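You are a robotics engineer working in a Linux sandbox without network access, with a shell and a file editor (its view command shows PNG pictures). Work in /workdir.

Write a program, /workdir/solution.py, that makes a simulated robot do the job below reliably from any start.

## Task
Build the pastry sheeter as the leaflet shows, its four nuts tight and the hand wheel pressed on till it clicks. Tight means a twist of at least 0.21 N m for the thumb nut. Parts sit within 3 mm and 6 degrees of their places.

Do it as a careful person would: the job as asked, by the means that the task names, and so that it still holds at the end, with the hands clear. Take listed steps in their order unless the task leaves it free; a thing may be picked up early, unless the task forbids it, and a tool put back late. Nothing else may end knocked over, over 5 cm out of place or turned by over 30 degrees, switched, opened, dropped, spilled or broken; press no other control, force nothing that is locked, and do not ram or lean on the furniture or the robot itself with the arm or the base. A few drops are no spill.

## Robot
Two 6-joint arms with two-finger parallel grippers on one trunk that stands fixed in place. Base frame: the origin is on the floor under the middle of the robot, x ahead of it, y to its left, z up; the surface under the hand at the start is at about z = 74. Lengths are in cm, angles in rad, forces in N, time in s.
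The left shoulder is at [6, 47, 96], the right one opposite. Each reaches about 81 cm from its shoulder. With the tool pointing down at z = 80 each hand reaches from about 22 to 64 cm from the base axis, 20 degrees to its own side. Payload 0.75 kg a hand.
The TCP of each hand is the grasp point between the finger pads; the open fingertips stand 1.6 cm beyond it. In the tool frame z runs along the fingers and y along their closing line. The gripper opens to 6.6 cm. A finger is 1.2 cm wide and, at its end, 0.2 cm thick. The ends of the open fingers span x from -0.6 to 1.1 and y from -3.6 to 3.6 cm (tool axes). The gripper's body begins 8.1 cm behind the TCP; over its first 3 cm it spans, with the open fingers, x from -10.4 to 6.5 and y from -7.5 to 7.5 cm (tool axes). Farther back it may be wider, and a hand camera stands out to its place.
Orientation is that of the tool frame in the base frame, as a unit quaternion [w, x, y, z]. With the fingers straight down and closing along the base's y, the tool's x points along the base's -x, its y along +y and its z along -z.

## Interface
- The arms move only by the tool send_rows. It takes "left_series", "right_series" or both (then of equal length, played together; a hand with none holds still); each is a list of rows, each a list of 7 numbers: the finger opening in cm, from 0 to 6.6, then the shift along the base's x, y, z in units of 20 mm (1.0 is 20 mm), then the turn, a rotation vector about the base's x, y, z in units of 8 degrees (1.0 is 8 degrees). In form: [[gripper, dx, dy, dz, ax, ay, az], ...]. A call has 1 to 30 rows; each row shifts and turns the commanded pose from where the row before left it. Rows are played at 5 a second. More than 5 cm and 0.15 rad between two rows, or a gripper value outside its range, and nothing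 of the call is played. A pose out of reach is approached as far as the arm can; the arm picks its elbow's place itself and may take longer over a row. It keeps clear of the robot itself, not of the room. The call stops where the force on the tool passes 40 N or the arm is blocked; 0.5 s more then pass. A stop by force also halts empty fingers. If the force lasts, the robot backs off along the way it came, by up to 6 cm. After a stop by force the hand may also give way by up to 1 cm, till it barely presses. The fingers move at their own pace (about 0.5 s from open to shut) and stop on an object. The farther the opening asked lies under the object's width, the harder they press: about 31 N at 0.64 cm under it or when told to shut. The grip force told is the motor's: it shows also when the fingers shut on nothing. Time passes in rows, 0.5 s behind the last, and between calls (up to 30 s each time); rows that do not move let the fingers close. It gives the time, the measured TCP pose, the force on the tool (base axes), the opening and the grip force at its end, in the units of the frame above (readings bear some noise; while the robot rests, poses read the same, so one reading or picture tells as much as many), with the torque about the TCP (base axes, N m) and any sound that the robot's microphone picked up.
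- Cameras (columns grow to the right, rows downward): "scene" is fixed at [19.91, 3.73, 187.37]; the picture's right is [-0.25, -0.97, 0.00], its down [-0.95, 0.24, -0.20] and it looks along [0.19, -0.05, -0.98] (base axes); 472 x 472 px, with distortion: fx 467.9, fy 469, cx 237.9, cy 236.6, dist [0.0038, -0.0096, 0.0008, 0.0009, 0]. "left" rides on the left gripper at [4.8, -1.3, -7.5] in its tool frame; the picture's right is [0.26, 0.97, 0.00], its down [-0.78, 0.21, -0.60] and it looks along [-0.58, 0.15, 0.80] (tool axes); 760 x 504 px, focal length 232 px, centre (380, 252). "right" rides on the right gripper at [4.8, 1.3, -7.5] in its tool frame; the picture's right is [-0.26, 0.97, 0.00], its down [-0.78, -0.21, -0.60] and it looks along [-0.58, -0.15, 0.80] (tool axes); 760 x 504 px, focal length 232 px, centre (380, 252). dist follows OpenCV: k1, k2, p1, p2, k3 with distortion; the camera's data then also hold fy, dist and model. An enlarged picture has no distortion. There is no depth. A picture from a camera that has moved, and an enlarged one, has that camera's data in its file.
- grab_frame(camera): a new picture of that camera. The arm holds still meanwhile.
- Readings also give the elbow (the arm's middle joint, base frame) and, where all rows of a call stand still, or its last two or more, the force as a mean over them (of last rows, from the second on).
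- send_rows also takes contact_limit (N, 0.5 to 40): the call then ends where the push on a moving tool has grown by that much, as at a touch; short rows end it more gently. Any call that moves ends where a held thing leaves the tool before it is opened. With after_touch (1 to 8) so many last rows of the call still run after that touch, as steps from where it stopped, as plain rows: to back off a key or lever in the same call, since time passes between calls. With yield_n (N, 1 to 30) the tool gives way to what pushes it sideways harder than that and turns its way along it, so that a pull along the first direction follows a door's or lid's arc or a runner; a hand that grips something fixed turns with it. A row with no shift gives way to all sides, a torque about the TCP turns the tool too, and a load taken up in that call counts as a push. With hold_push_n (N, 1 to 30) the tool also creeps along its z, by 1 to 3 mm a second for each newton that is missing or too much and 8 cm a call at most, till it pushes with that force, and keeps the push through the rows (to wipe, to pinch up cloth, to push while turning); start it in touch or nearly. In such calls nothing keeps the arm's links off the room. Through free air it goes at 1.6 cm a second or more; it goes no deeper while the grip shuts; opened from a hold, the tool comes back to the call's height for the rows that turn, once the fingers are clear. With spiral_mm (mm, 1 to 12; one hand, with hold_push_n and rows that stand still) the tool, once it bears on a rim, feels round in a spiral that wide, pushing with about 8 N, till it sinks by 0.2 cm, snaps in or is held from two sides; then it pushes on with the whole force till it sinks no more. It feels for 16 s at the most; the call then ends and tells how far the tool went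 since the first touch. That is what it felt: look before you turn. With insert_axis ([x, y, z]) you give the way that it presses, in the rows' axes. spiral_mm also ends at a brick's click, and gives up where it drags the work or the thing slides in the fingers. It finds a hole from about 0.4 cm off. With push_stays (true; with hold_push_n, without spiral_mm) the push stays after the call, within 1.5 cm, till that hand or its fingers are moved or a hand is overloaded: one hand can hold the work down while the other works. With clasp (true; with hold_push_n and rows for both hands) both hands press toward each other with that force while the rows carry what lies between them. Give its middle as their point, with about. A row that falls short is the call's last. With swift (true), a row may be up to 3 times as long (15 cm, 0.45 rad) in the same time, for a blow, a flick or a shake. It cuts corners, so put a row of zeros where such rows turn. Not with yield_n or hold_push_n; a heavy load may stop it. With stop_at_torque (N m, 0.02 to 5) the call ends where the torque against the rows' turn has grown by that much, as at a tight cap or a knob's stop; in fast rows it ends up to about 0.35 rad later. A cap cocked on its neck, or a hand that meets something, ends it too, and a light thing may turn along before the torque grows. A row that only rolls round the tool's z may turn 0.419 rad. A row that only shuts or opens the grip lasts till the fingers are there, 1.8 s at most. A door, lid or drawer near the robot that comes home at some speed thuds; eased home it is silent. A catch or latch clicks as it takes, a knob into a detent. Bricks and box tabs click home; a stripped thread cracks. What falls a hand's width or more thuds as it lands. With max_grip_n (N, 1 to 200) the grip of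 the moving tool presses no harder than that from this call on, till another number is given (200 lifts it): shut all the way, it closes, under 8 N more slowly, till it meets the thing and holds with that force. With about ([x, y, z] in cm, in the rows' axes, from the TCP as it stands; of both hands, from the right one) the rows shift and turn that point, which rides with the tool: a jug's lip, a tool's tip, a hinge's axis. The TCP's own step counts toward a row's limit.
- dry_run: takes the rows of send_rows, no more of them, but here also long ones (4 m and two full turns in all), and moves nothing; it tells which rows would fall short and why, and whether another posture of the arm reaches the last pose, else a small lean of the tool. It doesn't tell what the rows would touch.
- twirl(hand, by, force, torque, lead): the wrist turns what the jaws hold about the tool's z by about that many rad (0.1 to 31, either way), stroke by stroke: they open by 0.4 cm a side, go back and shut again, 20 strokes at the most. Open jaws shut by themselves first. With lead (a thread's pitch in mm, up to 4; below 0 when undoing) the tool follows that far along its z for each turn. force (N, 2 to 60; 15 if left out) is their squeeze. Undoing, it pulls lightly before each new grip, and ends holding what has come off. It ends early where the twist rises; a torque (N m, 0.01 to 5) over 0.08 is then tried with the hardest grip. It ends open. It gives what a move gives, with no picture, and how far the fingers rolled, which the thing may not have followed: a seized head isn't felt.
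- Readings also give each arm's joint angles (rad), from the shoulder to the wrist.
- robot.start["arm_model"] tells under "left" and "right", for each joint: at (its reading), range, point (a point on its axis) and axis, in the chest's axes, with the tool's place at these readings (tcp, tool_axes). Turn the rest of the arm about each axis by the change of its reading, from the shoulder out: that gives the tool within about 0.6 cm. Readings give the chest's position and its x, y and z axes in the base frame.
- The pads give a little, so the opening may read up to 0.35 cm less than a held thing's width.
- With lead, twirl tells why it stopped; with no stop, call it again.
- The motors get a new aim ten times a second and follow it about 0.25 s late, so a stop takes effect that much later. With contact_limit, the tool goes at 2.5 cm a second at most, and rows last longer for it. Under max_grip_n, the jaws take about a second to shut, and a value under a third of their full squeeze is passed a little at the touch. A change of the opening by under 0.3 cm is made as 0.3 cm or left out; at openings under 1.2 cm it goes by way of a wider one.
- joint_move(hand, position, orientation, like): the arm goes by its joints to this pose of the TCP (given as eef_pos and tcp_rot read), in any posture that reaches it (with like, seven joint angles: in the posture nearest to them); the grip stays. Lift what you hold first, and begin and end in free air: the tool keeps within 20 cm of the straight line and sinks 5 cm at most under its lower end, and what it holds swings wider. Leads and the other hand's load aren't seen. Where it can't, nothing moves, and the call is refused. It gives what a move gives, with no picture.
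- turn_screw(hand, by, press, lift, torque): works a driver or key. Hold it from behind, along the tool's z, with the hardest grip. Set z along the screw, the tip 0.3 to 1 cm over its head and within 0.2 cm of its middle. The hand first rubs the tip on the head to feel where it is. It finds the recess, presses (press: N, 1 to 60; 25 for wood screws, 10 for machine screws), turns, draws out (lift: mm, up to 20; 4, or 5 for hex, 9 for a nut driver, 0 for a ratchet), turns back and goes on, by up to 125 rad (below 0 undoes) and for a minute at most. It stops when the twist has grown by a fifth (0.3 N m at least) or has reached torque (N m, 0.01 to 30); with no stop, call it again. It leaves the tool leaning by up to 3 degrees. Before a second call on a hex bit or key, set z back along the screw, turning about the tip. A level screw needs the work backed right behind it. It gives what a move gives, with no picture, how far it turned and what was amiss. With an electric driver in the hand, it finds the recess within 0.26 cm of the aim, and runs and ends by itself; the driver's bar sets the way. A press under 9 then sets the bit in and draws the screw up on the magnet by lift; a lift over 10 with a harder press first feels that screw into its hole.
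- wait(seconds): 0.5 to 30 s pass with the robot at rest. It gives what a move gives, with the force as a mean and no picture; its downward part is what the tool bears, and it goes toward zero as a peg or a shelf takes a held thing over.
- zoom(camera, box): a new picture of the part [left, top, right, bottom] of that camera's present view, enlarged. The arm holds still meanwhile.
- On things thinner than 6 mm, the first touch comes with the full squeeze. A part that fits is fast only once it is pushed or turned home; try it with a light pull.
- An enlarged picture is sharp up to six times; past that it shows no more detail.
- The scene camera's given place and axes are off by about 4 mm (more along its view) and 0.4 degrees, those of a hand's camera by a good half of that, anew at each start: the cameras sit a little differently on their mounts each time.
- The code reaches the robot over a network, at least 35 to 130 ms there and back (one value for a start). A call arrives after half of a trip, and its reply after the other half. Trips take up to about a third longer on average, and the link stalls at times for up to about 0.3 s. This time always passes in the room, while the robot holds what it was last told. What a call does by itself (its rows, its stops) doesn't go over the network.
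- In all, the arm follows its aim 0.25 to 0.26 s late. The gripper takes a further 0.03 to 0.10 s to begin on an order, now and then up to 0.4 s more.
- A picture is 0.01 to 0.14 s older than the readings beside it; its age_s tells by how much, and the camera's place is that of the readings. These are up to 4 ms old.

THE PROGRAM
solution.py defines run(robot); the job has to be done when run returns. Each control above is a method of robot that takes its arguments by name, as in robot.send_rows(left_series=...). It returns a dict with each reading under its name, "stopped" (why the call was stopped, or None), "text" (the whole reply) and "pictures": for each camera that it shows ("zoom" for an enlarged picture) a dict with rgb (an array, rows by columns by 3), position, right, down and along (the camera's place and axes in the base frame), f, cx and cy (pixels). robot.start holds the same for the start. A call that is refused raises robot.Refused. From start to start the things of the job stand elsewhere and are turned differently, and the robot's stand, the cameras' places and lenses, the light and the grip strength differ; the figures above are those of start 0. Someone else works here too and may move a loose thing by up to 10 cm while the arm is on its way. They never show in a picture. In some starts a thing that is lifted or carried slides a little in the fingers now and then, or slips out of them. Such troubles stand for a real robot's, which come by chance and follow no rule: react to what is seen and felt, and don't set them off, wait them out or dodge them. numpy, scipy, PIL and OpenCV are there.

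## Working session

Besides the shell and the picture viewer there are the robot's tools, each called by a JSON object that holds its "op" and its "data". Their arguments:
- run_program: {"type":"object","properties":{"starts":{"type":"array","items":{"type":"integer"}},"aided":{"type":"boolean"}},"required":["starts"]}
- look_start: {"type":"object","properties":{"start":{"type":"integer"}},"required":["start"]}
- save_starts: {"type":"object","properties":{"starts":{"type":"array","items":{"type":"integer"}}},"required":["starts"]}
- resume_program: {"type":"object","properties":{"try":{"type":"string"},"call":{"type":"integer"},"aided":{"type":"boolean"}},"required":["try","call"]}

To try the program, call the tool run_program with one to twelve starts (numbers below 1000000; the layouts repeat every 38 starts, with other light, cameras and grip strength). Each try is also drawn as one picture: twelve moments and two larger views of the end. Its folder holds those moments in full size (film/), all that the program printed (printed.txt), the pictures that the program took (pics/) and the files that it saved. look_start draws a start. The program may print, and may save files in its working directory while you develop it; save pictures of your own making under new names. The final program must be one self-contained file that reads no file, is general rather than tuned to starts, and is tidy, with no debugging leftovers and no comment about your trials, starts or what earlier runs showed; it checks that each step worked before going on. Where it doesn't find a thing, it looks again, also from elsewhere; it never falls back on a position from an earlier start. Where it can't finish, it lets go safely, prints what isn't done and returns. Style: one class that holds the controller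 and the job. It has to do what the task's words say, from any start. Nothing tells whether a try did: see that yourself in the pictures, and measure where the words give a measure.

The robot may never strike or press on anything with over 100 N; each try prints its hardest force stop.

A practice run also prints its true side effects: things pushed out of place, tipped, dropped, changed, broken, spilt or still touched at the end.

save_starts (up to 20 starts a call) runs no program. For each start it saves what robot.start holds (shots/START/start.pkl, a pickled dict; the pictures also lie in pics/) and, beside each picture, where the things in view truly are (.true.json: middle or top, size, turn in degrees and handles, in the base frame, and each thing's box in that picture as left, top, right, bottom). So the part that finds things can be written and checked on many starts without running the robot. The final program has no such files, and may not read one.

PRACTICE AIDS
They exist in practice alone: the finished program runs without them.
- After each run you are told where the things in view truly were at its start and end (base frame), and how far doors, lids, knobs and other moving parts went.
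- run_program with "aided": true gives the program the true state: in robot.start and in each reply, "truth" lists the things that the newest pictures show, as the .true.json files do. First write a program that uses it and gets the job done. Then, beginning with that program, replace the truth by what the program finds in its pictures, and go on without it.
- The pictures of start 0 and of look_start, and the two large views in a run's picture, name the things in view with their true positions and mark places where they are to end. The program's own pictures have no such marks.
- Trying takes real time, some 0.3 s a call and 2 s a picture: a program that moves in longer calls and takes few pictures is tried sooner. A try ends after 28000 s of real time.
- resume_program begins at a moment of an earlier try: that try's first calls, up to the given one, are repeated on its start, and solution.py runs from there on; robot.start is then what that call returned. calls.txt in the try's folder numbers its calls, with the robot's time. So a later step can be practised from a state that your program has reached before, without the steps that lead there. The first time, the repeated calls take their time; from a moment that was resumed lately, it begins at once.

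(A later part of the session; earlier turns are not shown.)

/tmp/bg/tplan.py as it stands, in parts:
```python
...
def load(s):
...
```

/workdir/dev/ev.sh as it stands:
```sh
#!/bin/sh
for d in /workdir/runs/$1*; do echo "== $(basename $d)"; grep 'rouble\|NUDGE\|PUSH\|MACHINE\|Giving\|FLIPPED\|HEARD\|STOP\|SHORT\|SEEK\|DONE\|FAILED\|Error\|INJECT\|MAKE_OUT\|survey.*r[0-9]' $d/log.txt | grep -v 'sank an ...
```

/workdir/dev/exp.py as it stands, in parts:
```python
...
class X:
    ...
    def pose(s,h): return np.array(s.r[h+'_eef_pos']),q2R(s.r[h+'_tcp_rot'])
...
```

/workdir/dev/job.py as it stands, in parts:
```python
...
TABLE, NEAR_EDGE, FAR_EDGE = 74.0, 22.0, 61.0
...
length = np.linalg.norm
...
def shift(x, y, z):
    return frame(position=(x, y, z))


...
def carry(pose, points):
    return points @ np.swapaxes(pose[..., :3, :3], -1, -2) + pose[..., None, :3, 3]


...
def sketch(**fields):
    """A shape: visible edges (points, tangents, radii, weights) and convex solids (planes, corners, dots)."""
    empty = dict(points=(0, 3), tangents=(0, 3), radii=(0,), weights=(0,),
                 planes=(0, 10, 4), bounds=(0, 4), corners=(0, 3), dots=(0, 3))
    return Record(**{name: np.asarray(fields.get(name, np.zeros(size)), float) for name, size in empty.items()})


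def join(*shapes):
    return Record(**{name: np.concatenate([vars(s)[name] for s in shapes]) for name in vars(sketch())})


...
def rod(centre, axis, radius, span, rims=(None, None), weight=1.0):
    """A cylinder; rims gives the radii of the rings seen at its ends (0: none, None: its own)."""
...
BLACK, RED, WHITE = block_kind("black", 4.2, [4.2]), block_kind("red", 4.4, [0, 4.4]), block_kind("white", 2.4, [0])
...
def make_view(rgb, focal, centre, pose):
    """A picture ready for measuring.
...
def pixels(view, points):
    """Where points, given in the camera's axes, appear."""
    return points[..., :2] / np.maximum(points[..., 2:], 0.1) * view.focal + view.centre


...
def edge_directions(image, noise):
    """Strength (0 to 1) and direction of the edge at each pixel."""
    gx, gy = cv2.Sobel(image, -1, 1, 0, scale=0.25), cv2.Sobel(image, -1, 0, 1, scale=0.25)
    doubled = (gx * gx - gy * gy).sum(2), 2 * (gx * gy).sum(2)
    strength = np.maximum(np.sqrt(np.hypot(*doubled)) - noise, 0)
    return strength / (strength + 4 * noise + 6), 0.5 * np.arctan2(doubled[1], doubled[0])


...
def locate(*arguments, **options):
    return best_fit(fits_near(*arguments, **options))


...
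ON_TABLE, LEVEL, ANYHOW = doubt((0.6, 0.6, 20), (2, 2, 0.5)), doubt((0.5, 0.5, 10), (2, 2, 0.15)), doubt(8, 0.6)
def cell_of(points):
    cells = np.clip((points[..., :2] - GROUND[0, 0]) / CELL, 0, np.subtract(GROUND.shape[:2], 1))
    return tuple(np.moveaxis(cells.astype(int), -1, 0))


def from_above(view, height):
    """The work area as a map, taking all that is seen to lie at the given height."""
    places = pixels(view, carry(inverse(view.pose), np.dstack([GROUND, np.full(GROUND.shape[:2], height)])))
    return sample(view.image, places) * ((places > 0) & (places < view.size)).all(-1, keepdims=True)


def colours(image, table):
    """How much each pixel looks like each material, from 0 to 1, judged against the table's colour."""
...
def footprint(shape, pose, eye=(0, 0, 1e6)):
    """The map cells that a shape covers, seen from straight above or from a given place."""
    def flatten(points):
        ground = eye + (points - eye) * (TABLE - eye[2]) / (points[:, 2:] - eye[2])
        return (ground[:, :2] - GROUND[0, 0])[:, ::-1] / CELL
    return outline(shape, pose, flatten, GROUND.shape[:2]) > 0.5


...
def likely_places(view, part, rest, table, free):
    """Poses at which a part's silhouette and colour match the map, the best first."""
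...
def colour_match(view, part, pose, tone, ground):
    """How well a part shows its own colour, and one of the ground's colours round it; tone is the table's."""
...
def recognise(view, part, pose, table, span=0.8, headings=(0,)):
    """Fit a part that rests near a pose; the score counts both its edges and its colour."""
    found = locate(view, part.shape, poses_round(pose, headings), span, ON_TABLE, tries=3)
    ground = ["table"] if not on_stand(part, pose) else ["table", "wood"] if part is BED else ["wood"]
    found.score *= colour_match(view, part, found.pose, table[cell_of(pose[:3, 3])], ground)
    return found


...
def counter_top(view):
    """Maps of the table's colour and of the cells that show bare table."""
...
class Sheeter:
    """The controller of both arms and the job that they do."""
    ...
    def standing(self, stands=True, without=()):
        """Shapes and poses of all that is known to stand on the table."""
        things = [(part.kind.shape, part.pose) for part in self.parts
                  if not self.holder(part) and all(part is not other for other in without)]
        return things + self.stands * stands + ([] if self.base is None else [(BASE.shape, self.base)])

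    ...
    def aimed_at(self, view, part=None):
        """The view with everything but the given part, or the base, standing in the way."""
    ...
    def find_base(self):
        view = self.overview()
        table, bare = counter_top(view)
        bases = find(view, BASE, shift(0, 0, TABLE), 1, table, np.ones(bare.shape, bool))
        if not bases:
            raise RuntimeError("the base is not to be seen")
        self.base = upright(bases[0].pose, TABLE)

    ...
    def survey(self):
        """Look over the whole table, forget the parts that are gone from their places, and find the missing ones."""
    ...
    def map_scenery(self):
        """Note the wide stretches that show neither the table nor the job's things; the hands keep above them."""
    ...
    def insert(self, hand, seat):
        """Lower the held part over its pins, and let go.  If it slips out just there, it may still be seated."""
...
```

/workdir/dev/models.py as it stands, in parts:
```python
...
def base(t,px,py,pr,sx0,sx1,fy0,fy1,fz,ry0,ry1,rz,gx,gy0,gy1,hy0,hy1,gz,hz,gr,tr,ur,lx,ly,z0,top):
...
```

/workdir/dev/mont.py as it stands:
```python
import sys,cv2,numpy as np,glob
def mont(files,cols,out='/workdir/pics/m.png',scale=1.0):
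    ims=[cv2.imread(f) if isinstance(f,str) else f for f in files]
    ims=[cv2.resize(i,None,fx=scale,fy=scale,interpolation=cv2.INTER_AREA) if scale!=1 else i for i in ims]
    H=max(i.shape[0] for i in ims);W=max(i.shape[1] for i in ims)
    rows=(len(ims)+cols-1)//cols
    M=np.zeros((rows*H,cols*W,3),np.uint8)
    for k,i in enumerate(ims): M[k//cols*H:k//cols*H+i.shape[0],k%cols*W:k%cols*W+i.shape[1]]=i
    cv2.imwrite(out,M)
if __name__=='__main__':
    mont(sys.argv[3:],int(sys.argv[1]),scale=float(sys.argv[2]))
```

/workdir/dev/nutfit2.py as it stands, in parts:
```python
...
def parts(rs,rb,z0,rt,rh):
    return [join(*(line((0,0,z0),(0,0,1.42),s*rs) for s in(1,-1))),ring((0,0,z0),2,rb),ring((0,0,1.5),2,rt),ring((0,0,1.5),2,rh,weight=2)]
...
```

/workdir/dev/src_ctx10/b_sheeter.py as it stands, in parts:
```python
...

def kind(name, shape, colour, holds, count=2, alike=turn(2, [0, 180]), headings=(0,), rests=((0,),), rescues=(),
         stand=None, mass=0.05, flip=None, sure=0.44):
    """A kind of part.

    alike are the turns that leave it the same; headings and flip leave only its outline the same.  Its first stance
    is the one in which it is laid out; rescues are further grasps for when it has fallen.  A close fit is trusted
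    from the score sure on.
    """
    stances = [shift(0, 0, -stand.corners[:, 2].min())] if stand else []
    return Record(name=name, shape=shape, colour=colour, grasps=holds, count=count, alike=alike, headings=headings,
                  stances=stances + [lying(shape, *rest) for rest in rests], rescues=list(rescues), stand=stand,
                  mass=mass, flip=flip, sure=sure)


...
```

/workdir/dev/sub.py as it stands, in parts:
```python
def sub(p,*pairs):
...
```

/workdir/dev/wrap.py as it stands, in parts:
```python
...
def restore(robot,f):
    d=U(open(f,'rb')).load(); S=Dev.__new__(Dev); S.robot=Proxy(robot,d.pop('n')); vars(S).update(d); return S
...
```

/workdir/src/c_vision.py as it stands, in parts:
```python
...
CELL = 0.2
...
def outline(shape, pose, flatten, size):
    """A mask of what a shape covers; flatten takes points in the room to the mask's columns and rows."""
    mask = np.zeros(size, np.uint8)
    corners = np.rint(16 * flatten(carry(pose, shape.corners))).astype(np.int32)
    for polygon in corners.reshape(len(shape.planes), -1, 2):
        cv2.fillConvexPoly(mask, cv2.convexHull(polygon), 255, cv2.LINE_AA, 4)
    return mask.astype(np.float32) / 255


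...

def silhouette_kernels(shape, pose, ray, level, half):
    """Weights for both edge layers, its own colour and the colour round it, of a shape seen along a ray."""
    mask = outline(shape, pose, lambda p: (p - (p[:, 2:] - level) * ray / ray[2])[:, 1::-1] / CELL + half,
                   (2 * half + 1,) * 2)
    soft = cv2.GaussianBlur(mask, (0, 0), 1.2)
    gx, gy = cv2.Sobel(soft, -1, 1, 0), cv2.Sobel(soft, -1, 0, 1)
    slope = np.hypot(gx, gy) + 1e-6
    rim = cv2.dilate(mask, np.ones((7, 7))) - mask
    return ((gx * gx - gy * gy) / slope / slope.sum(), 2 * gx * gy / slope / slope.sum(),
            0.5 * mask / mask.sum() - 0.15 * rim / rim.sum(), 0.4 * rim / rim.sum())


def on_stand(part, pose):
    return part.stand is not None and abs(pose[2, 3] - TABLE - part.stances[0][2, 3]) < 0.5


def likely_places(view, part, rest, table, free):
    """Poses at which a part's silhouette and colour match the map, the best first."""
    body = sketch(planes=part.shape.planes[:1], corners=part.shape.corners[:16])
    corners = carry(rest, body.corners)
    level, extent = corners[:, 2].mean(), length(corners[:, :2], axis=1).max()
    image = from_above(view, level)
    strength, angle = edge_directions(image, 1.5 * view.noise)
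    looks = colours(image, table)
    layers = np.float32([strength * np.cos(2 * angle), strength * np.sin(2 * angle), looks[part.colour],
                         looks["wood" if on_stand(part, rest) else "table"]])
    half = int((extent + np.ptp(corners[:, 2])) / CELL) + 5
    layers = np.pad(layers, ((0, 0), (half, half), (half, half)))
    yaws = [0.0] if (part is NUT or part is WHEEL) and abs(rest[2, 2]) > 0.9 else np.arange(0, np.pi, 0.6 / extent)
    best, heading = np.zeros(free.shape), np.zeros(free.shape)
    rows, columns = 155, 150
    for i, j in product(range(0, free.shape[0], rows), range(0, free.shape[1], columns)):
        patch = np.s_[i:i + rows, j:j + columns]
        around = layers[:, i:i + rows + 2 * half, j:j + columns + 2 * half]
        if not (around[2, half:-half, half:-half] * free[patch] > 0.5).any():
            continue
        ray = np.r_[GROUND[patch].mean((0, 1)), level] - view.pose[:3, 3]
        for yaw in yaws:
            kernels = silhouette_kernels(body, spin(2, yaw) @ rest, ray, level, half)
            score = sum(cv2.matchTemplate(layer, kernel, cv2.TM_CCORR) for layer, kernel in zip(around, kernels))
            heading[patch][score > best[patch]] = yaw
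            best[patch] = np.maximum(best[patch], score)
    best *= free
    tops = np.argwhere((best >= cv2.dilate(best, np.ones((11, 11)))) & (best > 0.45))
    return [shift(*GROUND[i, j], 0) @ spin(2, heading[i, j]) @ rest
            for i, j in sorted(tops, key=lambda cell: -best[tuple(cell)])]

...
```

{"op": "run_program", "data": {"starts": [24,28,30,31]}}

```text
start 24: the program ran to its end; ended at 1848 s after 1004 calls; force stops 1, the hardest at 40 N; side effects: none; picture: runs/048_start24/film.png
truly, at the start (base frame, cm): sheeter base middle [47.2, -4.5, 81.1], turned -88.0 degrees; black bearing block middle [62.0, -18.2, 76.1], turned -38.0 degrees; black bearing block middle [30.9, -23.4, 76.1], turned -91.0 degrees; red bearing block middle [31.4, -28.4, 76.2], turned -94.0 degrees; red bearing block middle [32.2, -33.3, 76.2], turned -89.0 degrees; white bearing block middle [62.0, -30.5, 75.2], turned 146.0 degrees; white bearing block middle [32.7, -39.7, 75.2], turned -51.0 degrees; long-axle roller middle [32.4, 23.8, 77.0], turned -177.0 degrees; short-axle roller middle [39.9, 25.7, 77.0], turned -177.0 degrees; steel dough bed middle [50.9, 27.6, 75.4], turned -80.0 degrees; yellow dough guide middle [60.5, 2.8, 74.9], turned -21.0 degrees; steel dough bed middle [59.7, 29.3, 75.4], turned -80.0 degrees; yellow dough guide middle [60.7, -41.8, 74.9], turned 28.0 degrees; bridge plate middle [44.6, -29.7, 75.5], turned -97.0 degrees; thumb nut middle [43.9, 11.5, 74.7], turned -81.0 degrees; thumb nut middle [34.4, 8.2, 74.7], turned 176.0 degrees
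truly, at the end (base frame, cm): sheeter base middle [47.2, -4.5, 81.1], turned -88.0 degrees; black bearing block middle [47.0, 4.4, 77.5], turned 92.0 degrees; black bearing block middle [47.5, -13.3, 77.5], turned -88.0 degrees; red bearing block middle [47.5, -13.3, 81.8], turned 92.0 degrees; red bearing block middle [46.9, 4.4, 81.8], turned -88.0 degrees; white bearing block middle [47.0, 4.3, 85.2], turned 90.0 degrees; white bearing block middle [47.5, -13.4, 85.2], turned 92.0 degrees; long-axle roller middle [47.2, -5.8, 79.6], turned -178.0 degrees; short-axle roller middle [47.3, -4.6, 84.0], turned -178.0 degrees; steel dough bed middle [41.7, -4.7, 81.2], turned 91.0 degrees; yellow dough guide middle [41.5, 1.3, 82.4], turned 92.0 degrees; steel dough bed middle [52.7, -4.4, 81.2], turned -89.0 degrees; yellow dough guide middle [41.8, -10.7, 82.4], turned -88.0 degrees; bridge plate middle [47.2, -4.5, 87.9], turned -88.0 degrees; thumb nut middle [49.8, 4.4, 88.5], turned -58.0 degrees; thumb nut middle [44.2, 4.2, 88.5], turned -114.0 degrees

start 28: the program ran to its end; ended at 898 s after 624 calls; force stops 0; side effects: none; picture: runs/048_start28/film.png
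truly, at the start (base frame, cm): sheeter base middle [42.0, -7.5, 81.1], turned -90.0 degrees; black bearing block middle [26.1, -23.1, 76.1], turned -90.0 degrees; black bearing block middle [51.7, -33.7, 76.1], turned 95.0 degrees; red bearing block middle [31.6, -36.0, 76.2], turned -169.0 degrees; red bearing block middle [29.6, -27.4, 76.2], turned 94.0 degrees; white bearing block middle [29.2, -43.0, 75.2], turned -96.0 degrees; white bearing block middle [26.0, -47.7, 75.2], turned -91.0 degrees; long-axle roller middle [26.3, 22.5, 77.0], turned -179.0 degrees; short-axle roller middle [33.8, 24.2, 77.0], turned -179.0 degrees; steel dough bed middle [45.6, 22.6, 75.4], turned -86.0 degrees; yellow dough guide middle [59.3, -23.0, 74.9], turned 89.0 degrees; steel dough bed middle [54.6, 23.3, 75.4], turned -86.0 degrees; yellow dough guide middle [52.8, -28.1, 74.9], turned -79.0 degrees; bridge plate middle [40.5, -37.0, 75.5], turned -97.0 degrees; thumb nut middle [25.7, -1.0, 74.7], turned 60.0 degrees; thumb nut middle [29.1, 6.9, 74.7], turned 60.0 degrees
truly, at the end (base frame, cm): sheeter base middle [42.0, -7.5, 81.1], turned -90.0 degrees; black bearing block middle [42.1, 1.3, 77.5], turned 90.0 degrees; red bearing block middle [42.1, 1.3, 81.8], turned -90.0 degrees; long-axle roller middle [41.9, -9.2, 79.6], turned -1.0 degrees; short-axle roller middle [42.0, -7.4, 84.0], turned -1.0 degrees; steel dough bed middle [36.5, -7.6, 81.2], turned 90.0 degrees; yellow dough guide middle [36.5, -1.6, 82.4], turned 90.0 degrees; steel dough bed middle [47.5, -7.5, 81.2], turned -90.0 degrees; yellow dough guide middle [36.4, -13.5, 82.4], turned -90.0 degrees; bridge plate middle [41.9, -7.5, 87.9], turned 90.0 degrees; thumb nut middle [39.1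, -16.3, 88.5], turned 165.0 degrees; thumb nut middle [44.8, 1.3, 88.5], turned -161.0 degrees; thumb nut middle [39.2, 1.3, 88.5], turned -117.0 degrees; thumb nut middle [44.7, -16.3, 88.5], turned -15.0 degrees; plate rest middle [50.1, 22.9, 74.6], turned -86.0 degrees; roller cradle middle [30.0, 24.1, 75.6], turned -89.0 degrees

start 30: the program ran to its end; ended at 1108 s after 759 calls; force stops 2, the hardest at 40 N; side effects: none; picture: runs/048_start30/film.png
truly, at the start (base frame, cm): sheeter base middle [47.0, 7.5, 81.1], turned -90.0 degrees; black bearing block middle [30.8, -8.4, 76.1], turned -79.0 degrees; black bearing block middle [66.5, -25.1, 76.1], turned -169.0 degrees; red bearing block middle [31.0, -14.2, 76.2], turned -103.0 degrees; red bearing block middle [34.0, -20.3, 76.2], turned -96.0 degrees; white bearing block middle [30.2, -26.0, 75.2], turned -93.0 degrees; white bearing block middle [31.0, -32.7, 75.2], turned -90.0 degrees; long-axle roller middle [32.8, 36.5, 77.0], turned -179.0 degrees; short-axle roller middle [40.4, 38.0, 77.0], turned -179.0 degrees; steel dough bed middle [51.2, 35.3, 75.4], turned -90.0 degrees; yellow dough guide middle [61.0, -20.6, 74.9], turned -177.0 degrees; steel dough bed middle [60.2, 35.4, 75.4], turned -90.0 degrees; yellow dough guide middle [57.8, -11.6, 74.9], turned 79.0 degrees; bridge plate middle [44.0, -15.5, 75.5], turned -89.0 degrees; thumb nut middle [31.6, 18.2, 74.7], turned 22.0 degrees; thumb nut middle [62.3, 8.9, 74.7], turned 119.0 degrees
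truly, at the end (base frame, cm): sheeter base middle [46.9, 7.5, 81.1], turned -90.0 degrees; black bearing block middle [47.1, -1.2, 77.5], turned 91.0 degrees; black bearing block middle [46.9, 16.4, 77.5], turned -90.0 degrees; red bearing block middle [47.1, -1.3, 81.8], turned 91.0 degrees; red bearing block middle [46.9, 16.4, 81.8], turned 90.0 degrees; white bearing block middle [47.1, -1.3, 85.2], turned 90.0 degrees; white bearing block middle [46.9, 16.4, 85.2], turned -90.0 degrees; long-axle roller middle [47.0, 6.1, 79.6], turned -179.0 degrees; short-axle roller middle [47.0, 7.5, 84.0], turned -179.0 degrees; steel dough bed middle [52.5, 7.6, 81.2], turned 90.0 degrees; yellow dough guide middle [41.4, 13.5, 82.4], turned -90.0 degrees; steel dough bed middle [41.5, 7.6, 81.2], turned -90.0 degrees; yellow dough guide middle [41.4, 1.5, 82.4], turned 90.0 degrees; bridge plate middle [47.0, 7.6, 87.9], turned -90.0 degrees; thumb nut middle [49.7, 16.3, 88.5], turned 135.0 degrees; thumb nut middle [44.1, 16.3, 88.5], turned -77.0 degrees

start 31: the program ran to its end; ended at 1066 s after 738 calls; force stops 2, the hardest at 40 N; side effects: none; picture: runs/048_start31/film.png
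truly, at the start (base frame, cm): sheeter base middle [43.2, -1.0, 81.1], turned -98.0 degrees; black bearing block middle [27.2, -13.0, 76.1], turned -92.0 degrees; black bearing block middle [26.8, -17.8, 76.1], turned -93.0 degrees; red bearing block middle [28.5, -23.0, 76.2], turned -98.0 degrees; red bearing block middle [25.8, -30.0, 76.2], turned -45.0 degrees; white bearing block middle [27.3, -37.2, 75.2], turned 103.0 degrees; white bearing block middle [53.7, -25.8, 75.2], turned -82.0 degrees; long-axle roller middle [26.2, 30.3, 77.0], turned 177.0 degrees; short-axle roller middle [33.9, 31.4, 77.0], turned 177.0 degrees; steel dough bed middle [43.6, 31.7, 75.4], turned -92.0 degrees; yellow dough guide middle [53.5, -18.8, 74.9], turned 19.0 degrees; steel dough bed middle [52.6, 31.3, 75.4], turned -92.0 degrees; yellow dough guide middle [59.8, -4.7, 74.9], turned -42.0 degrees; bridge plate middle [39.6, -27.1, 75.5], turned -87.0 degrees; thumb nut middle [40.6, 15.3, 74.7], turned -174.0 degrees; thumb nut middle [28.3, 12.6, 74.7], turned 13.0 degrees
truly, at the end (base frame, cm): sheeter base middle [43.2, -1.0, 81.1], turned -98.0 degrees; black bearing block middle [44.4, 7.8, 77.5], turned 82.0 degrees; black bearing block middle [42.1, -9.8, 77.5], turned -98.0 degrees; red bearing block middle [42.1, -9.8, 81.8], turned 82.0 degrees; red bearing block middle [44.5, 7.8, 81.8], turned -98.0 degrees; white bearing block middle [44.5, 7.7, 85.2], turned 82.0 degrees; white bearing block middle [42.1, -9.8, 85.2], turned -98.0 degrees; long-axle roller middle [43.1, -2.4, 79.6], turned -7.0 degrees; short-axle roller middle [43.3, -1.2, 84.0], turned -8.0 degrees; steel dough bed middle [48.8, -1.7, 81.2], turned 82.0 degrees; yellow dough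 guide middle [37.0, -6.2, 82.4], turned -98.0 degrees; steel dough bed middle [37.7, -0.3, 81.2], turned -98.0 degrees; yellow dough guide middle [38.5, 5.7, 82.4], turned -97.0 degrees; bridge plate middle [43.3, -1.0, 87.9], turned 82.0 degrees; thumb nut middle [47.2, 7.3, 88.5], turned -94.0 degrees; thumb nut middle [39.3, -9.4, 88.5], turned -64.0 degrees
```

```bash
cd /workdir && dev/ev.sh 046 130 30; grep -h ' survey' runs/046_start24/log.txt | head -1
```

```text
== 046*grep: /workdir/runs/046*/log.txt: No such file or directory
grep: runs/046_start24/log.txt: No such file or directory
```

```bash
cd /workdir && ls runs | tail -9 | tr '\n' ' '; dev/ev.sh 048 120 50; grep -h ' survey' runs/048_start24/log.txt | head -1
```

```text
044_start32 045_start21 045_start24 045_start26 045_start27 048_start24 048_start28 048_start30 048_start31 == 048_start24
207 MAKE_OUT dough gui r3 sc 0.92= n 116 at [48.6 19. 73.9] up 1/91 1s
462 MAKE_OUT white blo r9 sc 0.53 n 191 at [75.2 -0.9 75.8] up 101/98 10s
466 MAKE_OUT white blo r9 sc 0.25 n 102 at [48.7 -7.3 86.2] up 135/124 11s
468 MAKE_OUT white blo r9 sc 0.31 n 108 at [44.2 -8. 87.5] up 127/97 11s
470 MAKE_OUT white blo r9 sc 0.21 n 115 at [ 47.9 -15.2 83.6] up 96/145 11s
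Trouble: the white block is out of reach
492 m15 survey whbl(75,3)?1r90
Trouble: the white block is out of reach
511 m16 survey whbl(76,2)?3r90
513 MAKE_OUT white blo r9 sc 0.60= n 204 at [74.9 1.4 74.6] up 74/99 10s
Trouble: the white block is out of reach
535 m16 survey whbl(75,3)?5r90
537 MAKE_OUT white blo r9 sc 0.58 n 146 at [72.6 -6.3 74.1] up 13/95 10s
541 MAKE_OUT white blo r9 sc 0.48 n 204 at [76.3 5.9 75.4] up 74/82 10s
Trouble: the white block is out of reach
563 m17 survey whbl(76,3)?6r90
565 MAKE_OUT white blo r9 sc 0.49 n 190 at [72.4 -3.7 73.9] up 12/86 10s
569 MAKE_OUT white blo r9 sc 0.48 n 204 at [76.3 5.9 75.5] up 74/80 11s
573 MAKE_OUT white blo r9 sc 0.25 n 65 at [46.6 4.2 83.9] up 1/89 11s
577 MAKE_OUT white blo r9 sc 0.21 n 117 at [ 49.8 -10.9 85.7] up 91/179 11s
581 MAKE_OUT white blo r9 sc 0.38 n 202 at [57.5 25.2 77. ] up 92/91 11s
585 MAKE_OUT white blo r9 sc 0.42 n 182 at [ 61.3 -30.1 77.1] up 169/99 11s
590 MAKE_OUT white blo r9 sc 0.56 n 150 at [45.8 -0.9 86.9] up 126/99 12s
595 MAKE_OUT white blo r3 sc 0.57= n 192 at [47.8 -1.3 86.8] up 111/79 2s
604 MAKE_OUT white blo r3 sc 0.28 n 137 at [45.1 -3.2 89.7] up 87/177 3s
      2  FLIPPED white block
613 MAKE_OUT white blo r3 sc 0.41 n 167 at [46.4 -0.8 87.4] up 106/83 2s
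FLIPPED white block
620 MAKE_OUT white blo r3 sc 0.42 n 143 at [47.5 -4.2 87.2] up 5/92 3s
Trouble: the white block is not where it was
642 m22 survey whbl(75,3)?6r90
644 MAKE_OUT white blo r9 sc 0.54 n 162 at [72.2 -3.3 74.1] up 13/86 11s
648 MAKE_OUT white blo r9 sc 0.32 n 120 at [48.4 -3.5 86.7] up 92/93 12s
653 MAKE_OUT white blo r9 sc 0.49 n 135 at [45.9 1.1 86.6] up 126/91 12s
Trouble: the white block is out of reach
675 m24 survey whbl(75,3)?5r90
677 MAKE_OUT white blo r9 sc 0.51= n 204 at [74.8 1.6 74.9] up 73/97 10s
681 MAKE_OUT white blo r9 sc 0.33 n 125 at [48.3 -4.8 87. ] up 92/86 11s
686 MAKE_OUT white blo r9 sc 0.50 n 154 at [45.5 1.4 87.1] up 126/84 10s
690 MAKE_OUT white blo r9 sc 0.31 n 108 at [45.6 -6.4 87.2] up 129/89 11s
Trouble: the white block is out of reach
712 m26 survey whbl(74,-13)?7r90
714 MAKE_OUT white blo r9 sc 0.39 n 190 at [72.3 -2.5 73.5] up 13/100 10s
718 MAKE_OUT white blo r9 sc 0.35 n 126 at [48.2 -4.6 87.4] up 93/86 11s
723 MAKE_OUT white blo r9 sc 0.40 n 133 at [45.9 0.4 86.7] up 126/96 11s
727 MAKE_OUT white blo r9 sc 0.30 n 148 at [49.1 -8. 90.1] up 90/174 11s
731 MAKE_OUT white blo r9 sc 0.31 n 104 at [51.2 1.4 84.6] up 109/128 10s
735 MAKE_OUT white blo r9 sc 0.23 n 142 at [ 49.9 -10.8 85.1] up 90/179 11s
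739 MAKE_OUT white blo r9 sc 0.39 n 105 at [23.6 11.5 77.8] up 86/176 10s
743 MAKE_OUT white blo r9 sc 0.54 n 160 at [ 26.6 -12.2 74.8] up 96/92 10s
== 048_start28
Trouble: the dough guide is not where it was
177 m6 survey dogu(56,-14)r0
180 MAKE_OUT dough gui r3 sc 0.81= n 129 at [ 55.6 -13.8 74. ] up 2/92 1s
358 SEEK [ -0. -0.3 -76.6] [ 0.2 -0.2 -0.3]
417 SEEK [ -1.7 -0.3 -29.8] [ 0.6 -0.6 0.3]
HEARD 504 heard: snap
504 SEEK [ 0.5 22.2 0.6] [-1. 0.8 -0. ]
624 m20 DONE cpu 101
== 048_start30
Trouble: the fingers do not get round the thumb nut
STOP 73 row 6 (left hand): the force on the tool passed its limit at 40 N (the readings are from 
86 m3 MACHINE sc 0.67 mm[-0.1 -0.6 -0.3] deg[-0.4 0.3 0.5]
88 m3 MACHINE sc 0.60 mm[-0.1 -0.9 0.2] deg[-0.3 0.2 0.2]
281 SEEK [ -0.2 -0.3 -79.8] [ 0.3 -1.1 -0.1]
313 MAKE_OUT black blo r3 sc 0.68= n 225 at [33. -5.3 73.9] up 0/90 2s
439 SEEK [ -3.8 1.9 -12.9] [-0.4 -0.5 0.1]
441 SEEK [ -2.1 1.9 -56.5] [-1. -1.5 0.2]
621 MAKE_OUT hand whee r3 sc 0.72= n 226 at [ 50.6 -22.7 74. ] up 0/90 3s
644 SEEK [ 0.4 9.9 -1.2] [-0.7 0.5 -0.8]
STOP 645 row 2 (right hand): the force on the tool passed its limit at 40 N (the readings are from
HEARD 645 heard: snap
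645 SEEK [ 1. 12.7 2. ] [-0.7 0.2 1.4]
729 SEEK [-1.1 1.5 -6.8] [0. 0.3 0. ]
755 SEEK [-1.7 0.4 -6.5] [-1.1 -0.7 0.1]
759 m25 DONE cpu 105
== 048_start31
252 SEEK [ -0.5 -0.7 -71.9] [-0. 0.6 -0.3]
360 SEEK [ -0.4 0.8 -74.2] [-1.5 0.2 0.3]
STOP 379 row 7 (left hand): the held thing left the tool
392 m12 survey shro(33,31)?1r0
395 MAKE_OUT short-axl r3 sc 0.75= n 194 at [33.2 30.9 76.8] up 1/91 1s
STOP 419 row 2 (left hand): the force on the tool passed its limit at 40 N (the readings are from 
419 SEEK [ 0. -1.3 -13.4] [-0.6 0.1 -0.4]
453 SEEK [ -0.1 -0.1 -20.7] [ 0.2 -0.3 0.1]
455 SEEK [-0.6 -0.2 -0.5] [ 0.8 -1.1 -0.2]
457 SEEK [ -0.3 -0.6 -15.5] [-1.2 2.6 -0.2]
574 SEEK [ 0.7 9.7 -1.3] [-1.5 0.9 -0.6]
STOP 575 row 2 (right hand): the force on the tool passed its limit at 40 N (the readings are from
HEARD 575 heard: snap
575 SEEK [ 3.5 12.1 1.8] [-0.4 4. 0.1]
STOP 594 row 1 (right hand): the held thing left the tool
607 m21 survey thnu(26,-2)r0
610 MAKE_OUT thumb nut r3 sc 0.73= n 88 at [26.3 -1.5 73.9] up 1/90 2s
Trouble: the thumb nut is not where it was
704 m23 survey thnu(54,14)r0
707 MAKE_OUT thumb nut r3 sc 0.69= n 76 at [53.7 13.8 73.8] up 6/85 2s
738 m24 DONE cpu 112
84 m2 survey brpl(44,-30) dobe(51,28) dobe(60,29) shro(39,26) loro(32,26) hawh(70,-31) rebl(31,-28) rebl(32,-33) blbl(62,-18) blbl(30,-23) whbl(62,-31) whbl(75,1)?3 dogu(60,-42) dogu(60,3) thnu(33,-14) thnu(33,-4) thnu(43,12) thnu(34,8)
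```

```bash
cd /workdir/dev && export OMP_NUM_THREADS=1 OPENBLAS_NUM_THREADS=1 && dev=1; ../dev/ev.sh 048_start24 120 100 | tail -n +52; cat > /tmp/t.py <<'EOF'
import sys; sys.path.insert(0,'/workdir/dev')
from wrap import *
class R: start=None; Refused=Exception
S=restore(R,f'../runs/048_start24/state_0084_surveyed.pkl'); v=make_view(*pickle.load(open(f'../runs/048_start24/scene_0084.pkl','rb')))
im=from_above(v,TABLE)[...,::-1].clip(0,255).astype(np.uint8).copy()
c=cv2.findContours(S.scenery.astype(np.uint8),cv2.RETR_LIST,cv2.CHAIN_APPROX_NONE)[0]; cv2.drawContours(im,c,-1,(255,0,255),1)
cv2.imwrite('../pics/m.png',cv2.resize(im[::-1,::-1],None,fx=1.6,fy=1.6))
table,_=counter_top(v)
S.parts=[p for p in S.parts if p.kind is not WHITE]; S.aimed_at(v,WHITE)
free=~np.any([footprint(*t) for t in S.standing(stands=False)],0)
for i,p in enumerate(likely_places(v,WHITE,shift(0,0,TABLE)@WHITE.stances[0],table,free)[:40]):
    f=locate(v,WHITE.shape,p[None],1.2,ON_TABLE,tries=3)
    if i<6 or length(p[:2,3]-(32.7,-39.7))<4: print(i,p[:2,3],f.pose[:3,3],'%.2f %.2f'%(f.score,colour_match(v,WHITE,f.pose,table[cell_of(p[:3,3])],['table'])),f.seen, free[footprint(WHITE.shape,f.pose)].mean())
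EOF
python3 /tmp/t.py
```

```text
749 MAKE_OUT white blo r3 sc 0.32= n 202 at [ 24.4 -15.7 73.9] up 78/86 2s
Trouble: the white block is not where it was
772 m29 survey whbl(37,-33)?7r0
774 MAKE_OUT white blo r9 sc 0.68 n 171 at [ 32.5 -39.7 73.7] up 0/90 10s
777 MAKE_OUT white blo r3 sc 0.73= n 170 at [ 32.6 -39.8 73.9] up 2/91 2s
STOP 831 row 2 (right hand): the force on the tool passed its limit at 40 N (the readings are from
831 SEEK [ 1.4 0.3 -31.6] [-0.4 -1. -0.7]
884 SEEK [-1.7 22.1 1.4] [-1. 0.4 -0.3]
HEARD 885 heard: snap
885 SEEK thrust 20 [-0.5 1.1 0. ] [-0.3 -0.1 0.3]
941 SEEK [ 0.2 0.3 -5.5] [-0.1 -0.1 -0.2]
1004 m38 DONE cpu 523Traceback (most recent call last):
  File "/tmp/t.py", line 4, in <module>
    S=restore(R,f'../runs/048_start24/state_0084_surveyed.pkl'); v=make_view(*pickle.load(open(f'../runs/048_start24/scene_0084.pkl','rb')))
                                                                                          ~~~~^^^^^^^^^^^^^^^^^^^^^^^^^^^^^^^^^^^^^^^^^^^^
FileNotFoundError: [Errno 2] No such file or directory: '../runs/048_start24/scene_0084.pkl'
```

View /workdir/pics/m.png

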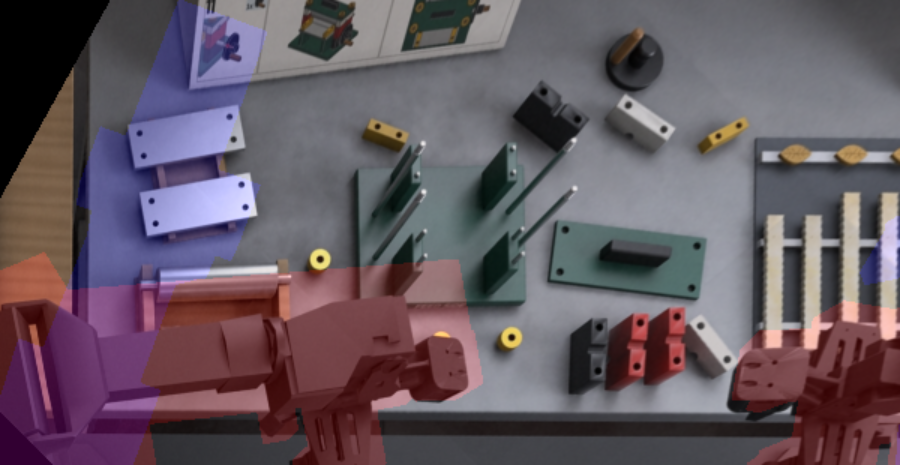

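```bash
cd /workdir/dev && export OMP_NUM_THREADS=1 OPENBLAS_NUM_THREADS=1 && ls ../runs/048_start24/scene* | xargs -n1 basename | tr '\n' ' '; f=$(ls ../runs/048_start24/scene_008*); sed -i "s#../runs/048_start24/scene_0084.pkl#$f#" /tmp/t.py; python3 /tmp/t.py; sed "s#$f#../runs/048_start24/$(ls ../runs/048_start24 | grep scene_05 | head -1)#; s#0084_surveyed#0511_rec#" /tmp/t.py > /tmp/t2.py; python3 /tmp/t2.py
```

```text
scene_0014.pkl scene_0023.pkl scene_0073.pkl scene_0082.pkl scene_0481.pkl scene_0490.pkl scene_0500.pkl scene_0509.pkl scene_0524.pkl scene_0533.pkl scene_0552.pkl scene_0561.pkl scene_0631.pkl scene_0640.pkl scene_0664.pkl scene_0673.pkl scene_0701.pkl scene_0710.pkl scene_0761.pkl scene_0770.pkl 0 [74.4  1.4] [75.51  1.49 74.05] 0.37 1.00 190 1.0
1 [25.6 29.4] [23.99 30.1  74.12] 0.29 0.86 190 1.0
2 [ 25.2 -36.8] [ 23.65 -37.13  74.13] 0.28 0.95 190 1.0
3 [44.4 24.6] [42.55 25.43 73.88] 0.23 0.99 91 0.8726114649681529
4 [ 37.6 -24.8] [ 38.1  -26.2   73.95] 0.23 1.00 180 1.0
5 [ 25.2 -32.4] [ 23.7  -30.25  74.11] 0.26 0.99 190 1.0
0 [74.4  1.4] [75.62  1.44 74.  ] 0.38 1.00 191 1.0
1 [ 57.6 -10.6] [ 57.6 -10.6  74. ] 0.00 0.30 0 1.0
2 [ 61.2 -30.6] [ 61.68 -30.78  73.7 ] 0.77 0.87 192 1.0
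3 [ 36.8 -33.4] [ 36.94 -33.59  73.93] 0.25 1.00 190 1.0
4 [ 43.2 -41.4] [ 43.06 -43.69  74.13] 0.20 1.00 190 1.0
5 [ 36.8 -28.8] [ 38.17 -30.69  73.9 ] 0.17 0.99 190 1.0
34 [ 34.6 -40.6] [ 33.24 -40.47  74.03] 0.28 0.99 190 1.0
```

```bash
cd /workdir/dev && export OMP_NUM_THREADS=1 OPENBLAS_NUM_THREADS=1 && cat > t_spot.py <<'EOF'
from wrap import *
import glob
from multiprocessing import Pool
class R: start=None; Refused=Exception
def scenes():
    o={}
    for d in sorted(glob.glob('/workdir/runs/0*')):
        k=int(d.split('start')[1]); f=sorted(glob.glob(d+'/scene_00*.pkl'))[:1]+glob.glob(d+'/scene.pkl')
        if f: o[k]=f[0]
    return sorted(o.items())
def truth(k,word):
    o=[]
    for s in [k]+[int(x) for x in os.listdir('/workdir/shots') if int(x)%38==k%38]:
        for f in glob.glob(f'/workdir/shots/{s}/pics/*.true.json'):
            for t in json.load(open(f))['things']:
                if word in t['name'] and t['centre'] not in o: o.append(t['centre'])
    return np.array(o)
def one(a):
    k,f=a; v=make_view(*pickle.load(open(f,'rb'))); table,bare=counter_top(v); t=''
    P=likely_places(v,WHITE,shift(0,0,TABLE)@WHITE.stances[0],table,np.ones(bare.shape,bool))
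    for c in truth(k,'white'):
        i=next((i for i,p in enumerate(P) if length(p[:2,3]-c[:2])<2.2),None)
        t+=' %s/%.2f'%(i,recognise(v,WHITE,P[i],table,1.2).score if i is not None else 0)
    return '%d:%s'%(k,t)
if __name__=='__main__':
    cv2.setNumThreads(1)
    with Pool(2) as P: print(' | '.join(P.map(one,scenes())))
EOF
python3 t_spot.py; cat > /tmp/t.py <<'EOF'
import sys; sys.path.insert(0,'/workdir/dev')
from wrap import *
v=make_view(*pickle.load(open(f'../runs/048_start24/scene_0082.pkl','rb')))
table,bare=counter_top(v)
im=from_above(v,TABLE+1.2); st,_=edge_directions(im,1.5*v.noise); w=colours(im,table)['white']
g=lambda a:np.dstack([a*255]*3)
o=[x[20:270,50:300][::-1,::-1] for x in (im[...,::-1],g(bare),g(st),g(w))]
cv2.imwrite('../pics/m.png',np.hstack(o).clip(0,255).astype(np.uint8))
EOF
python3 /tmp/t.py
```

```text
0: 281/0.04 279/0.05 | 1: 0/0.72 1/0.77 | 3: 0/0.79 None/0.00 | 4: 1/0.77 0/0.70 | 5: 0/0.77 1/0.76 | 6: 0/0.68 2/0.78 | 7: 224/0.10 90/0.22 | 8: None/0.00 101/0.16 | 9: 5/0.82 8/0.69 | 10: 3/0.78 1/0.78 | 13: 1/0.71 0/0.71 | 14: 2/0.71 4/0.70 | 15: 4/0.75 3/0.77 | 16: 0/0.79 2/0.66 | 17: 10/0.80 3/0.78 | 19: 187/0.12 285/0.08 | 20: 0/0.76 1/0.83 | 21: 3/0.72 1/0.69 | 22: 5/0.77 19/0.67 5/0.77 | 23: 1/0.75 0/0.74 | 24: 10/0.67 300/0.12 | 25: 0/0.62 1/0.73 | 26: 7/0.81 5/0.71 5/0.71 | 27: 10/0.79 7/0.75 | 28: 6/0.70 4/0.74 | 29: 0/0.72 5/0.67 | 30: 5/0.72 6/0.72 | 31: 5/0.61 0/0.72 | 32: 45/0.75 0/0.75
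```

View /workdir/pics/m.png

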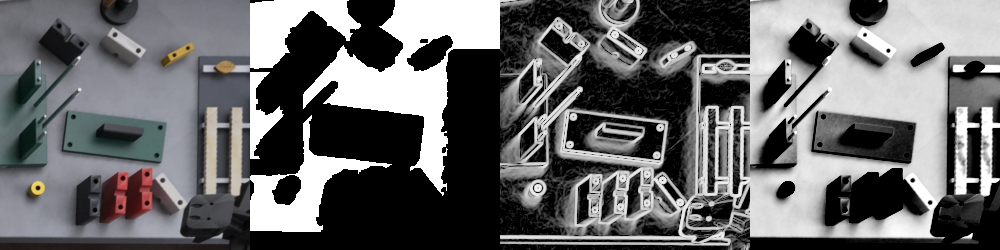

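```bash
cd /workdir && export OMP_NUM_THREADS=1 OPENBLAS_NUM_THREADS=1 && cp src/c_vision.py /tmp/c_vision.bak && cat > /tmp/p.py <<'EOF'
import sys; sys.path.insert(0,'/workdir/dev')
from sub import sub
sub('c_vision.py',
(('def silhouette_kernels(','def on_stand('),'''def silhouette_kernels(shape, holes, pose, ray, level, half):
    """Weights for both edge layers, its own colour, the colour round it and its holes, of a shape seen along a ray."""
    mask, spots = (outline(body, pose, lambda p: (p - (p[:, 2:] - level) * ray / ray[2])[:, 1::-1] / CELL + half,
                           (2 * half + 1,) * 2) for body in (shape, holes))
    soft = cv2.GaussianBlur(mask, (0, 0), 1.2)
    gx, gy = cv2.Sobel(soft, -1, 1, 0), cv2.Sobel(soft, -1, 0, 1)
    slope = np.hypot(gx, gy) + 1e-6
    rim = cv2.dilate(mask, np.ones((7, 7))) - mask
    return ((gx * gx - gy * gy) / slope / slope.sum(), 2 * gx * gy / slope / slope.sum(),
            0.5 * mask / mask.sum() - 0.15 * rim / rim.sum(), 0.4 * rim / rim.sum(),
            spots / max(spots.sum(), 1) * max(pose[2, 2], 0).astype(np.float32))


'''),
("for polygon in corners.reshape(len(shape.planes), -1, 2):","for polygon in corners.reshape(-1, 16, 2):"),
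("""    layers = np.float32([strength * np.cos(2 * angle), strength * np.sin(2 * angle), looks[part.colour],
                         looks["wood" if on_stand(part, rest) else "table"]])
""","""    light = image.mean(-1) + 4
    dark_spots = 1 - light / cv2.morphologyEx(light, cv2.MORPH_CLOSE, np.ones((7, 7)))
    layers = np.float32([strength * np.cos(2 * angle), strength * np.sin(2 * angle), looks[part.colour],
                         looks["wood" if on_stand(part, rest) else "table"], dark_spots])
    holes = join(sketch(), *(rod((x, 0, 0), 2, 0.4, (2.3, 2.4)) for x in (2.8, -2.8) if part is WHITE))
"""),
("silhouette_kernels(body, spin","silhouette_kernels(body, holes, spin"),
("max(pose[2, 2], 0).astype(np.float32))","float(pose[2, 2] > 0.9))"))
EOF
python3 /tmp/p.py && ./mk.sh && cd dev && python3 t_spot.py
```

```text
0: 334/0.03 359/0.04 | 1: 1/0.72 0/0.77 | 3: 0/0.79 126/0.27 | 4: 1/0.77 0/0.70 | 5: 1/0.77 0/0.76 | 6: 0/0.68 1/0.78 | 7: 282/0.07 134/0.22 | 8: None/0.00 None/0.00 | 9: 0/0.82 1/0.69 | 10: 1/0.78 0/0.78 | 13: 0/0.71 1/0.71 | 14: 2/0.71 1/0.70 | 15: 1/0.75 0/0.77 | 16: 0/0.80 2/0.66 | 17: 1/0.80 0/0.78 | 19: 293/0.12 392/0.07 | 20: 1/0.76 0/0.83 | 21: 1/0.72 0/0.69 | 22: 0/0.77 8/0.67 0/0.77 | 23: 1/0.75 0/0.74 | 24: 0/0.67 12/0.36 | 25: 0/0.62 1/0.73 | 26: 1/0.81 0/0.71 0/0.71 | 27: 0/0.79 1/0.75 | 28: 1/0.70 0/0.74 | 29: 0/0.72 3/0.67 | 30: 1/0.72 0/0.72 | 31: 3/0.61 0/0.72 | 32: 3/0.75 0/0.75
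```

```bash
cd /workdir/dev && export OMP_NUM_THREADS=1 OPENBLAS_NUM_THREADS=1 && cat > /tmp/t.py <<'EOF'
import sys; sys.path.insert(0,'/workdir/dev')
from t_spot import *
from mont import mont
ims=[]
for k,f in scenes():
    if k in (0,3,7,8,19,24):
        print(k,f[14:],truth(k,'white')[:,:2].tolist())
        v=make_view(*pickle.load(open(f,'rb')))
        if k in(3,24):
            table,bare=counter_top(v); P=likely_places(v,WHITE,shift(0,0,TABLE)@WHITE.stances[0],table,np.ones(bare.shape,bool))
            c=truth(k,'white')[1]
            for i,p in enumerate(P):
                if length(p[:2,3]-c[:2])<3: r=recognise(v,WHITE,p,table,1.2); print(i,p[:2,3],np.degrees(np.arctan2(*p[1::-1,0])),r.pose[:2,3],r.score)
        c=truth(k,'white')[1]; x,y=pixels(v,carry(inverse(v.pose),c[None]))[0].astype(int)
        ims.append(np.ascontiguousarray(np.pad(v.rgb,((100,100),(100,100),(0,0)))[y:y+200,x:x+170,::-1]).astype(np.uint8))
mont(ims,6)
EOF
python3 /tmp/t.py
```

```text
0 036_start0/scene.pkl [[33.0, -26.7], [26.5, -36.3]]
3 012_start3/scene.pkl [[31.4, -37.4], [26.8, -2.2]]
1 [26.8  0. ] 8.337760617689604 [26.82 -0.58] 0.7465748255219727
106 [28.  -4.8] 8.337760617689604 [29.27 -3.6 ] 0.16167724863751415
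126 [27.4 -3.2] 8.337760617689604 [27.11 -2.26] 0.27006686817944575
151 [24.  -2.8] 175.0929729714817 [23.48 -2.51] 0.3154895821696074
7 036_start7/scene.pkl [[33.1, -37.5], [38.7, -43.7]]
8 036_start8/scene.pkl [[28.1, -37.3], [28.1, -43.1]]
19 023_start19/scene.pkl [[56.5, -18.9], [36.7, -40.8]]
24 048_start24/scene_0014.pkl [[62.0, -30.5], [32.7, -39.7]]
12 [ 33.4 -40.2] 33.351042470758415 [ 33.52 -40.52] 0.3637552106091403
59 [ 34.  -42.2] 175.0929729714817 [ 32.84 -40.86] 0.19079453177527553
```

View /workdir/pics/m.png

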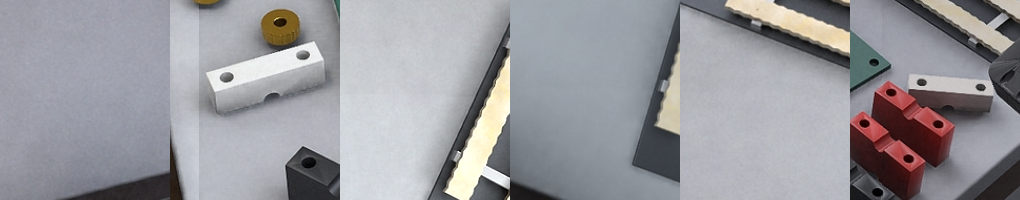

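```bash
cd /workdir && export OMP_NUM_THREADS=1 OPENBLAS_NUM_THREADS=1 && grep -n 'headings' src/*.py | cut -c1-110 | head -12; sed -i 's/alike=turn(2, \[0, 180\]), headings=(0,), rests/alike=turn(2, [0, 180]), headings=(0, -5, 5), rests/' src/b_sheeter.py && ./mk.sh && cd dev && cat > t_survey.py <<'EOF'
from t_spot import *
def one(a):
    k,f=a; v=make_view(*pickle.load(open(f,'rb'))); t0=time.process_time()
    S=Sheeter(Record(start=pickle.load(open(f'/workdir/shots/{k%38}/start.pkl','rb')))); S.overview=lambda:v; sc={}
    note=S.note
    def n(part,pose,score,stray): note(part,pose,score,stray); S.parts[-1].score=score
    S.note=n; S.find_base(); S.survey(); S.map_scenery()
    T=truth(k,''); d=T[0,:2]-S.base[:2,3]; t=''
    for p in S.parts:
        e=length(T[:,:2]-d-p.pose[:2,3],axis=1).min()
        if p.score<.45 or p.doubt>2: t+=' %s(%.0f,%.0f)%.2f/e%.0f'%(p.kind.name[:7],*p.pose[:2,3],p.score,e)
    return '%d %.0fs n%d:%s'%(k,time.process_time()-t0,len(S.parts),t)
if __name__=='__main__':
    cv2.setNumThreads(1)
    L=[a for a in scenes() if a[0] not in (0,7,8,19)]+[(24,'/workdir/runs/048_start24/scene_0082.pkl')]
    with Pool(2) as P: print('\n'.join(P.map(one,L)))
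EOF
python3 t_survey.py
```

```text
src/b_sheeter.py:75:def kind(name, shape, colour, holds, count=2, alike=turn(2, [0, 180]), headings=(0,), rest
src/b_sheeter.py:79:    alike are the turns that leave it the same; headings and flip leave only its outline t
src/b_sheeter.py:84:    return Record(name=name, shape=shape, colour=colour, grasps=holds, count=count, alike=
src/c_vision.py:328:def recognise(view, part, pose, table, span=0.8, headings=(0,)):
src/c_vision.py:330:    found = locate(view, part.shape, poses_round(pose, headings), span, ON_TABLE, tries=3)
src/c_vision.py:370:    fits = [recognise(view, part, pose, table, 1.2, part.headings)
src/d_planning.py:204:    headings = turn(2, np.arange(0, 360, 30))
src/d_planning.py:205:    leans = headings[:, None, None] @ turn(1, [10, 20, 30, 38, 46])[:, None] @ headings 
src/h_job.py:26:            headings = (0,) if span < 2 else range(0, 360, 12) if part.kind is WHEEL else (0, 
src/h_job.py:27:            found = locate(view, shape, poses_round(part.pose, headings), span, ANYHOW if part
1 20s n18:
3 18s n18:
4 21s n18: long-ax(33,17)0.44/e1
5 19s n18: dough b(22,19)0.40/e9 thumb n(68,-32)0.30/e12
6 17s n18: short-a(33,28)0.41/e0
9 16s n18:
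10 20s n18:
13 20s n18:
14 16s n18:
15 18s n18:
16 17s n18:
17 17s n18:
20 18s n18:
21 20s n18:
22 21s n18:
23 20s n18:
24 21s n17: thumb n(59,-59)0.44/e17 thumb n(59,-52)0.38/e10
25 19s n18: short-a(32,32)0.43/e0 long-ax(25,32)0.41/e1
26 18s n18:
27 19s n18:
28 20s n18:
29 17s n18:
30 17s n18:
31 18s n18:
32 20s n18: long-ax(31,26)0.41/e1
24 19s n17: dough b(32,25)0.45/e2 dough b(40,-50)0.44/e12
```

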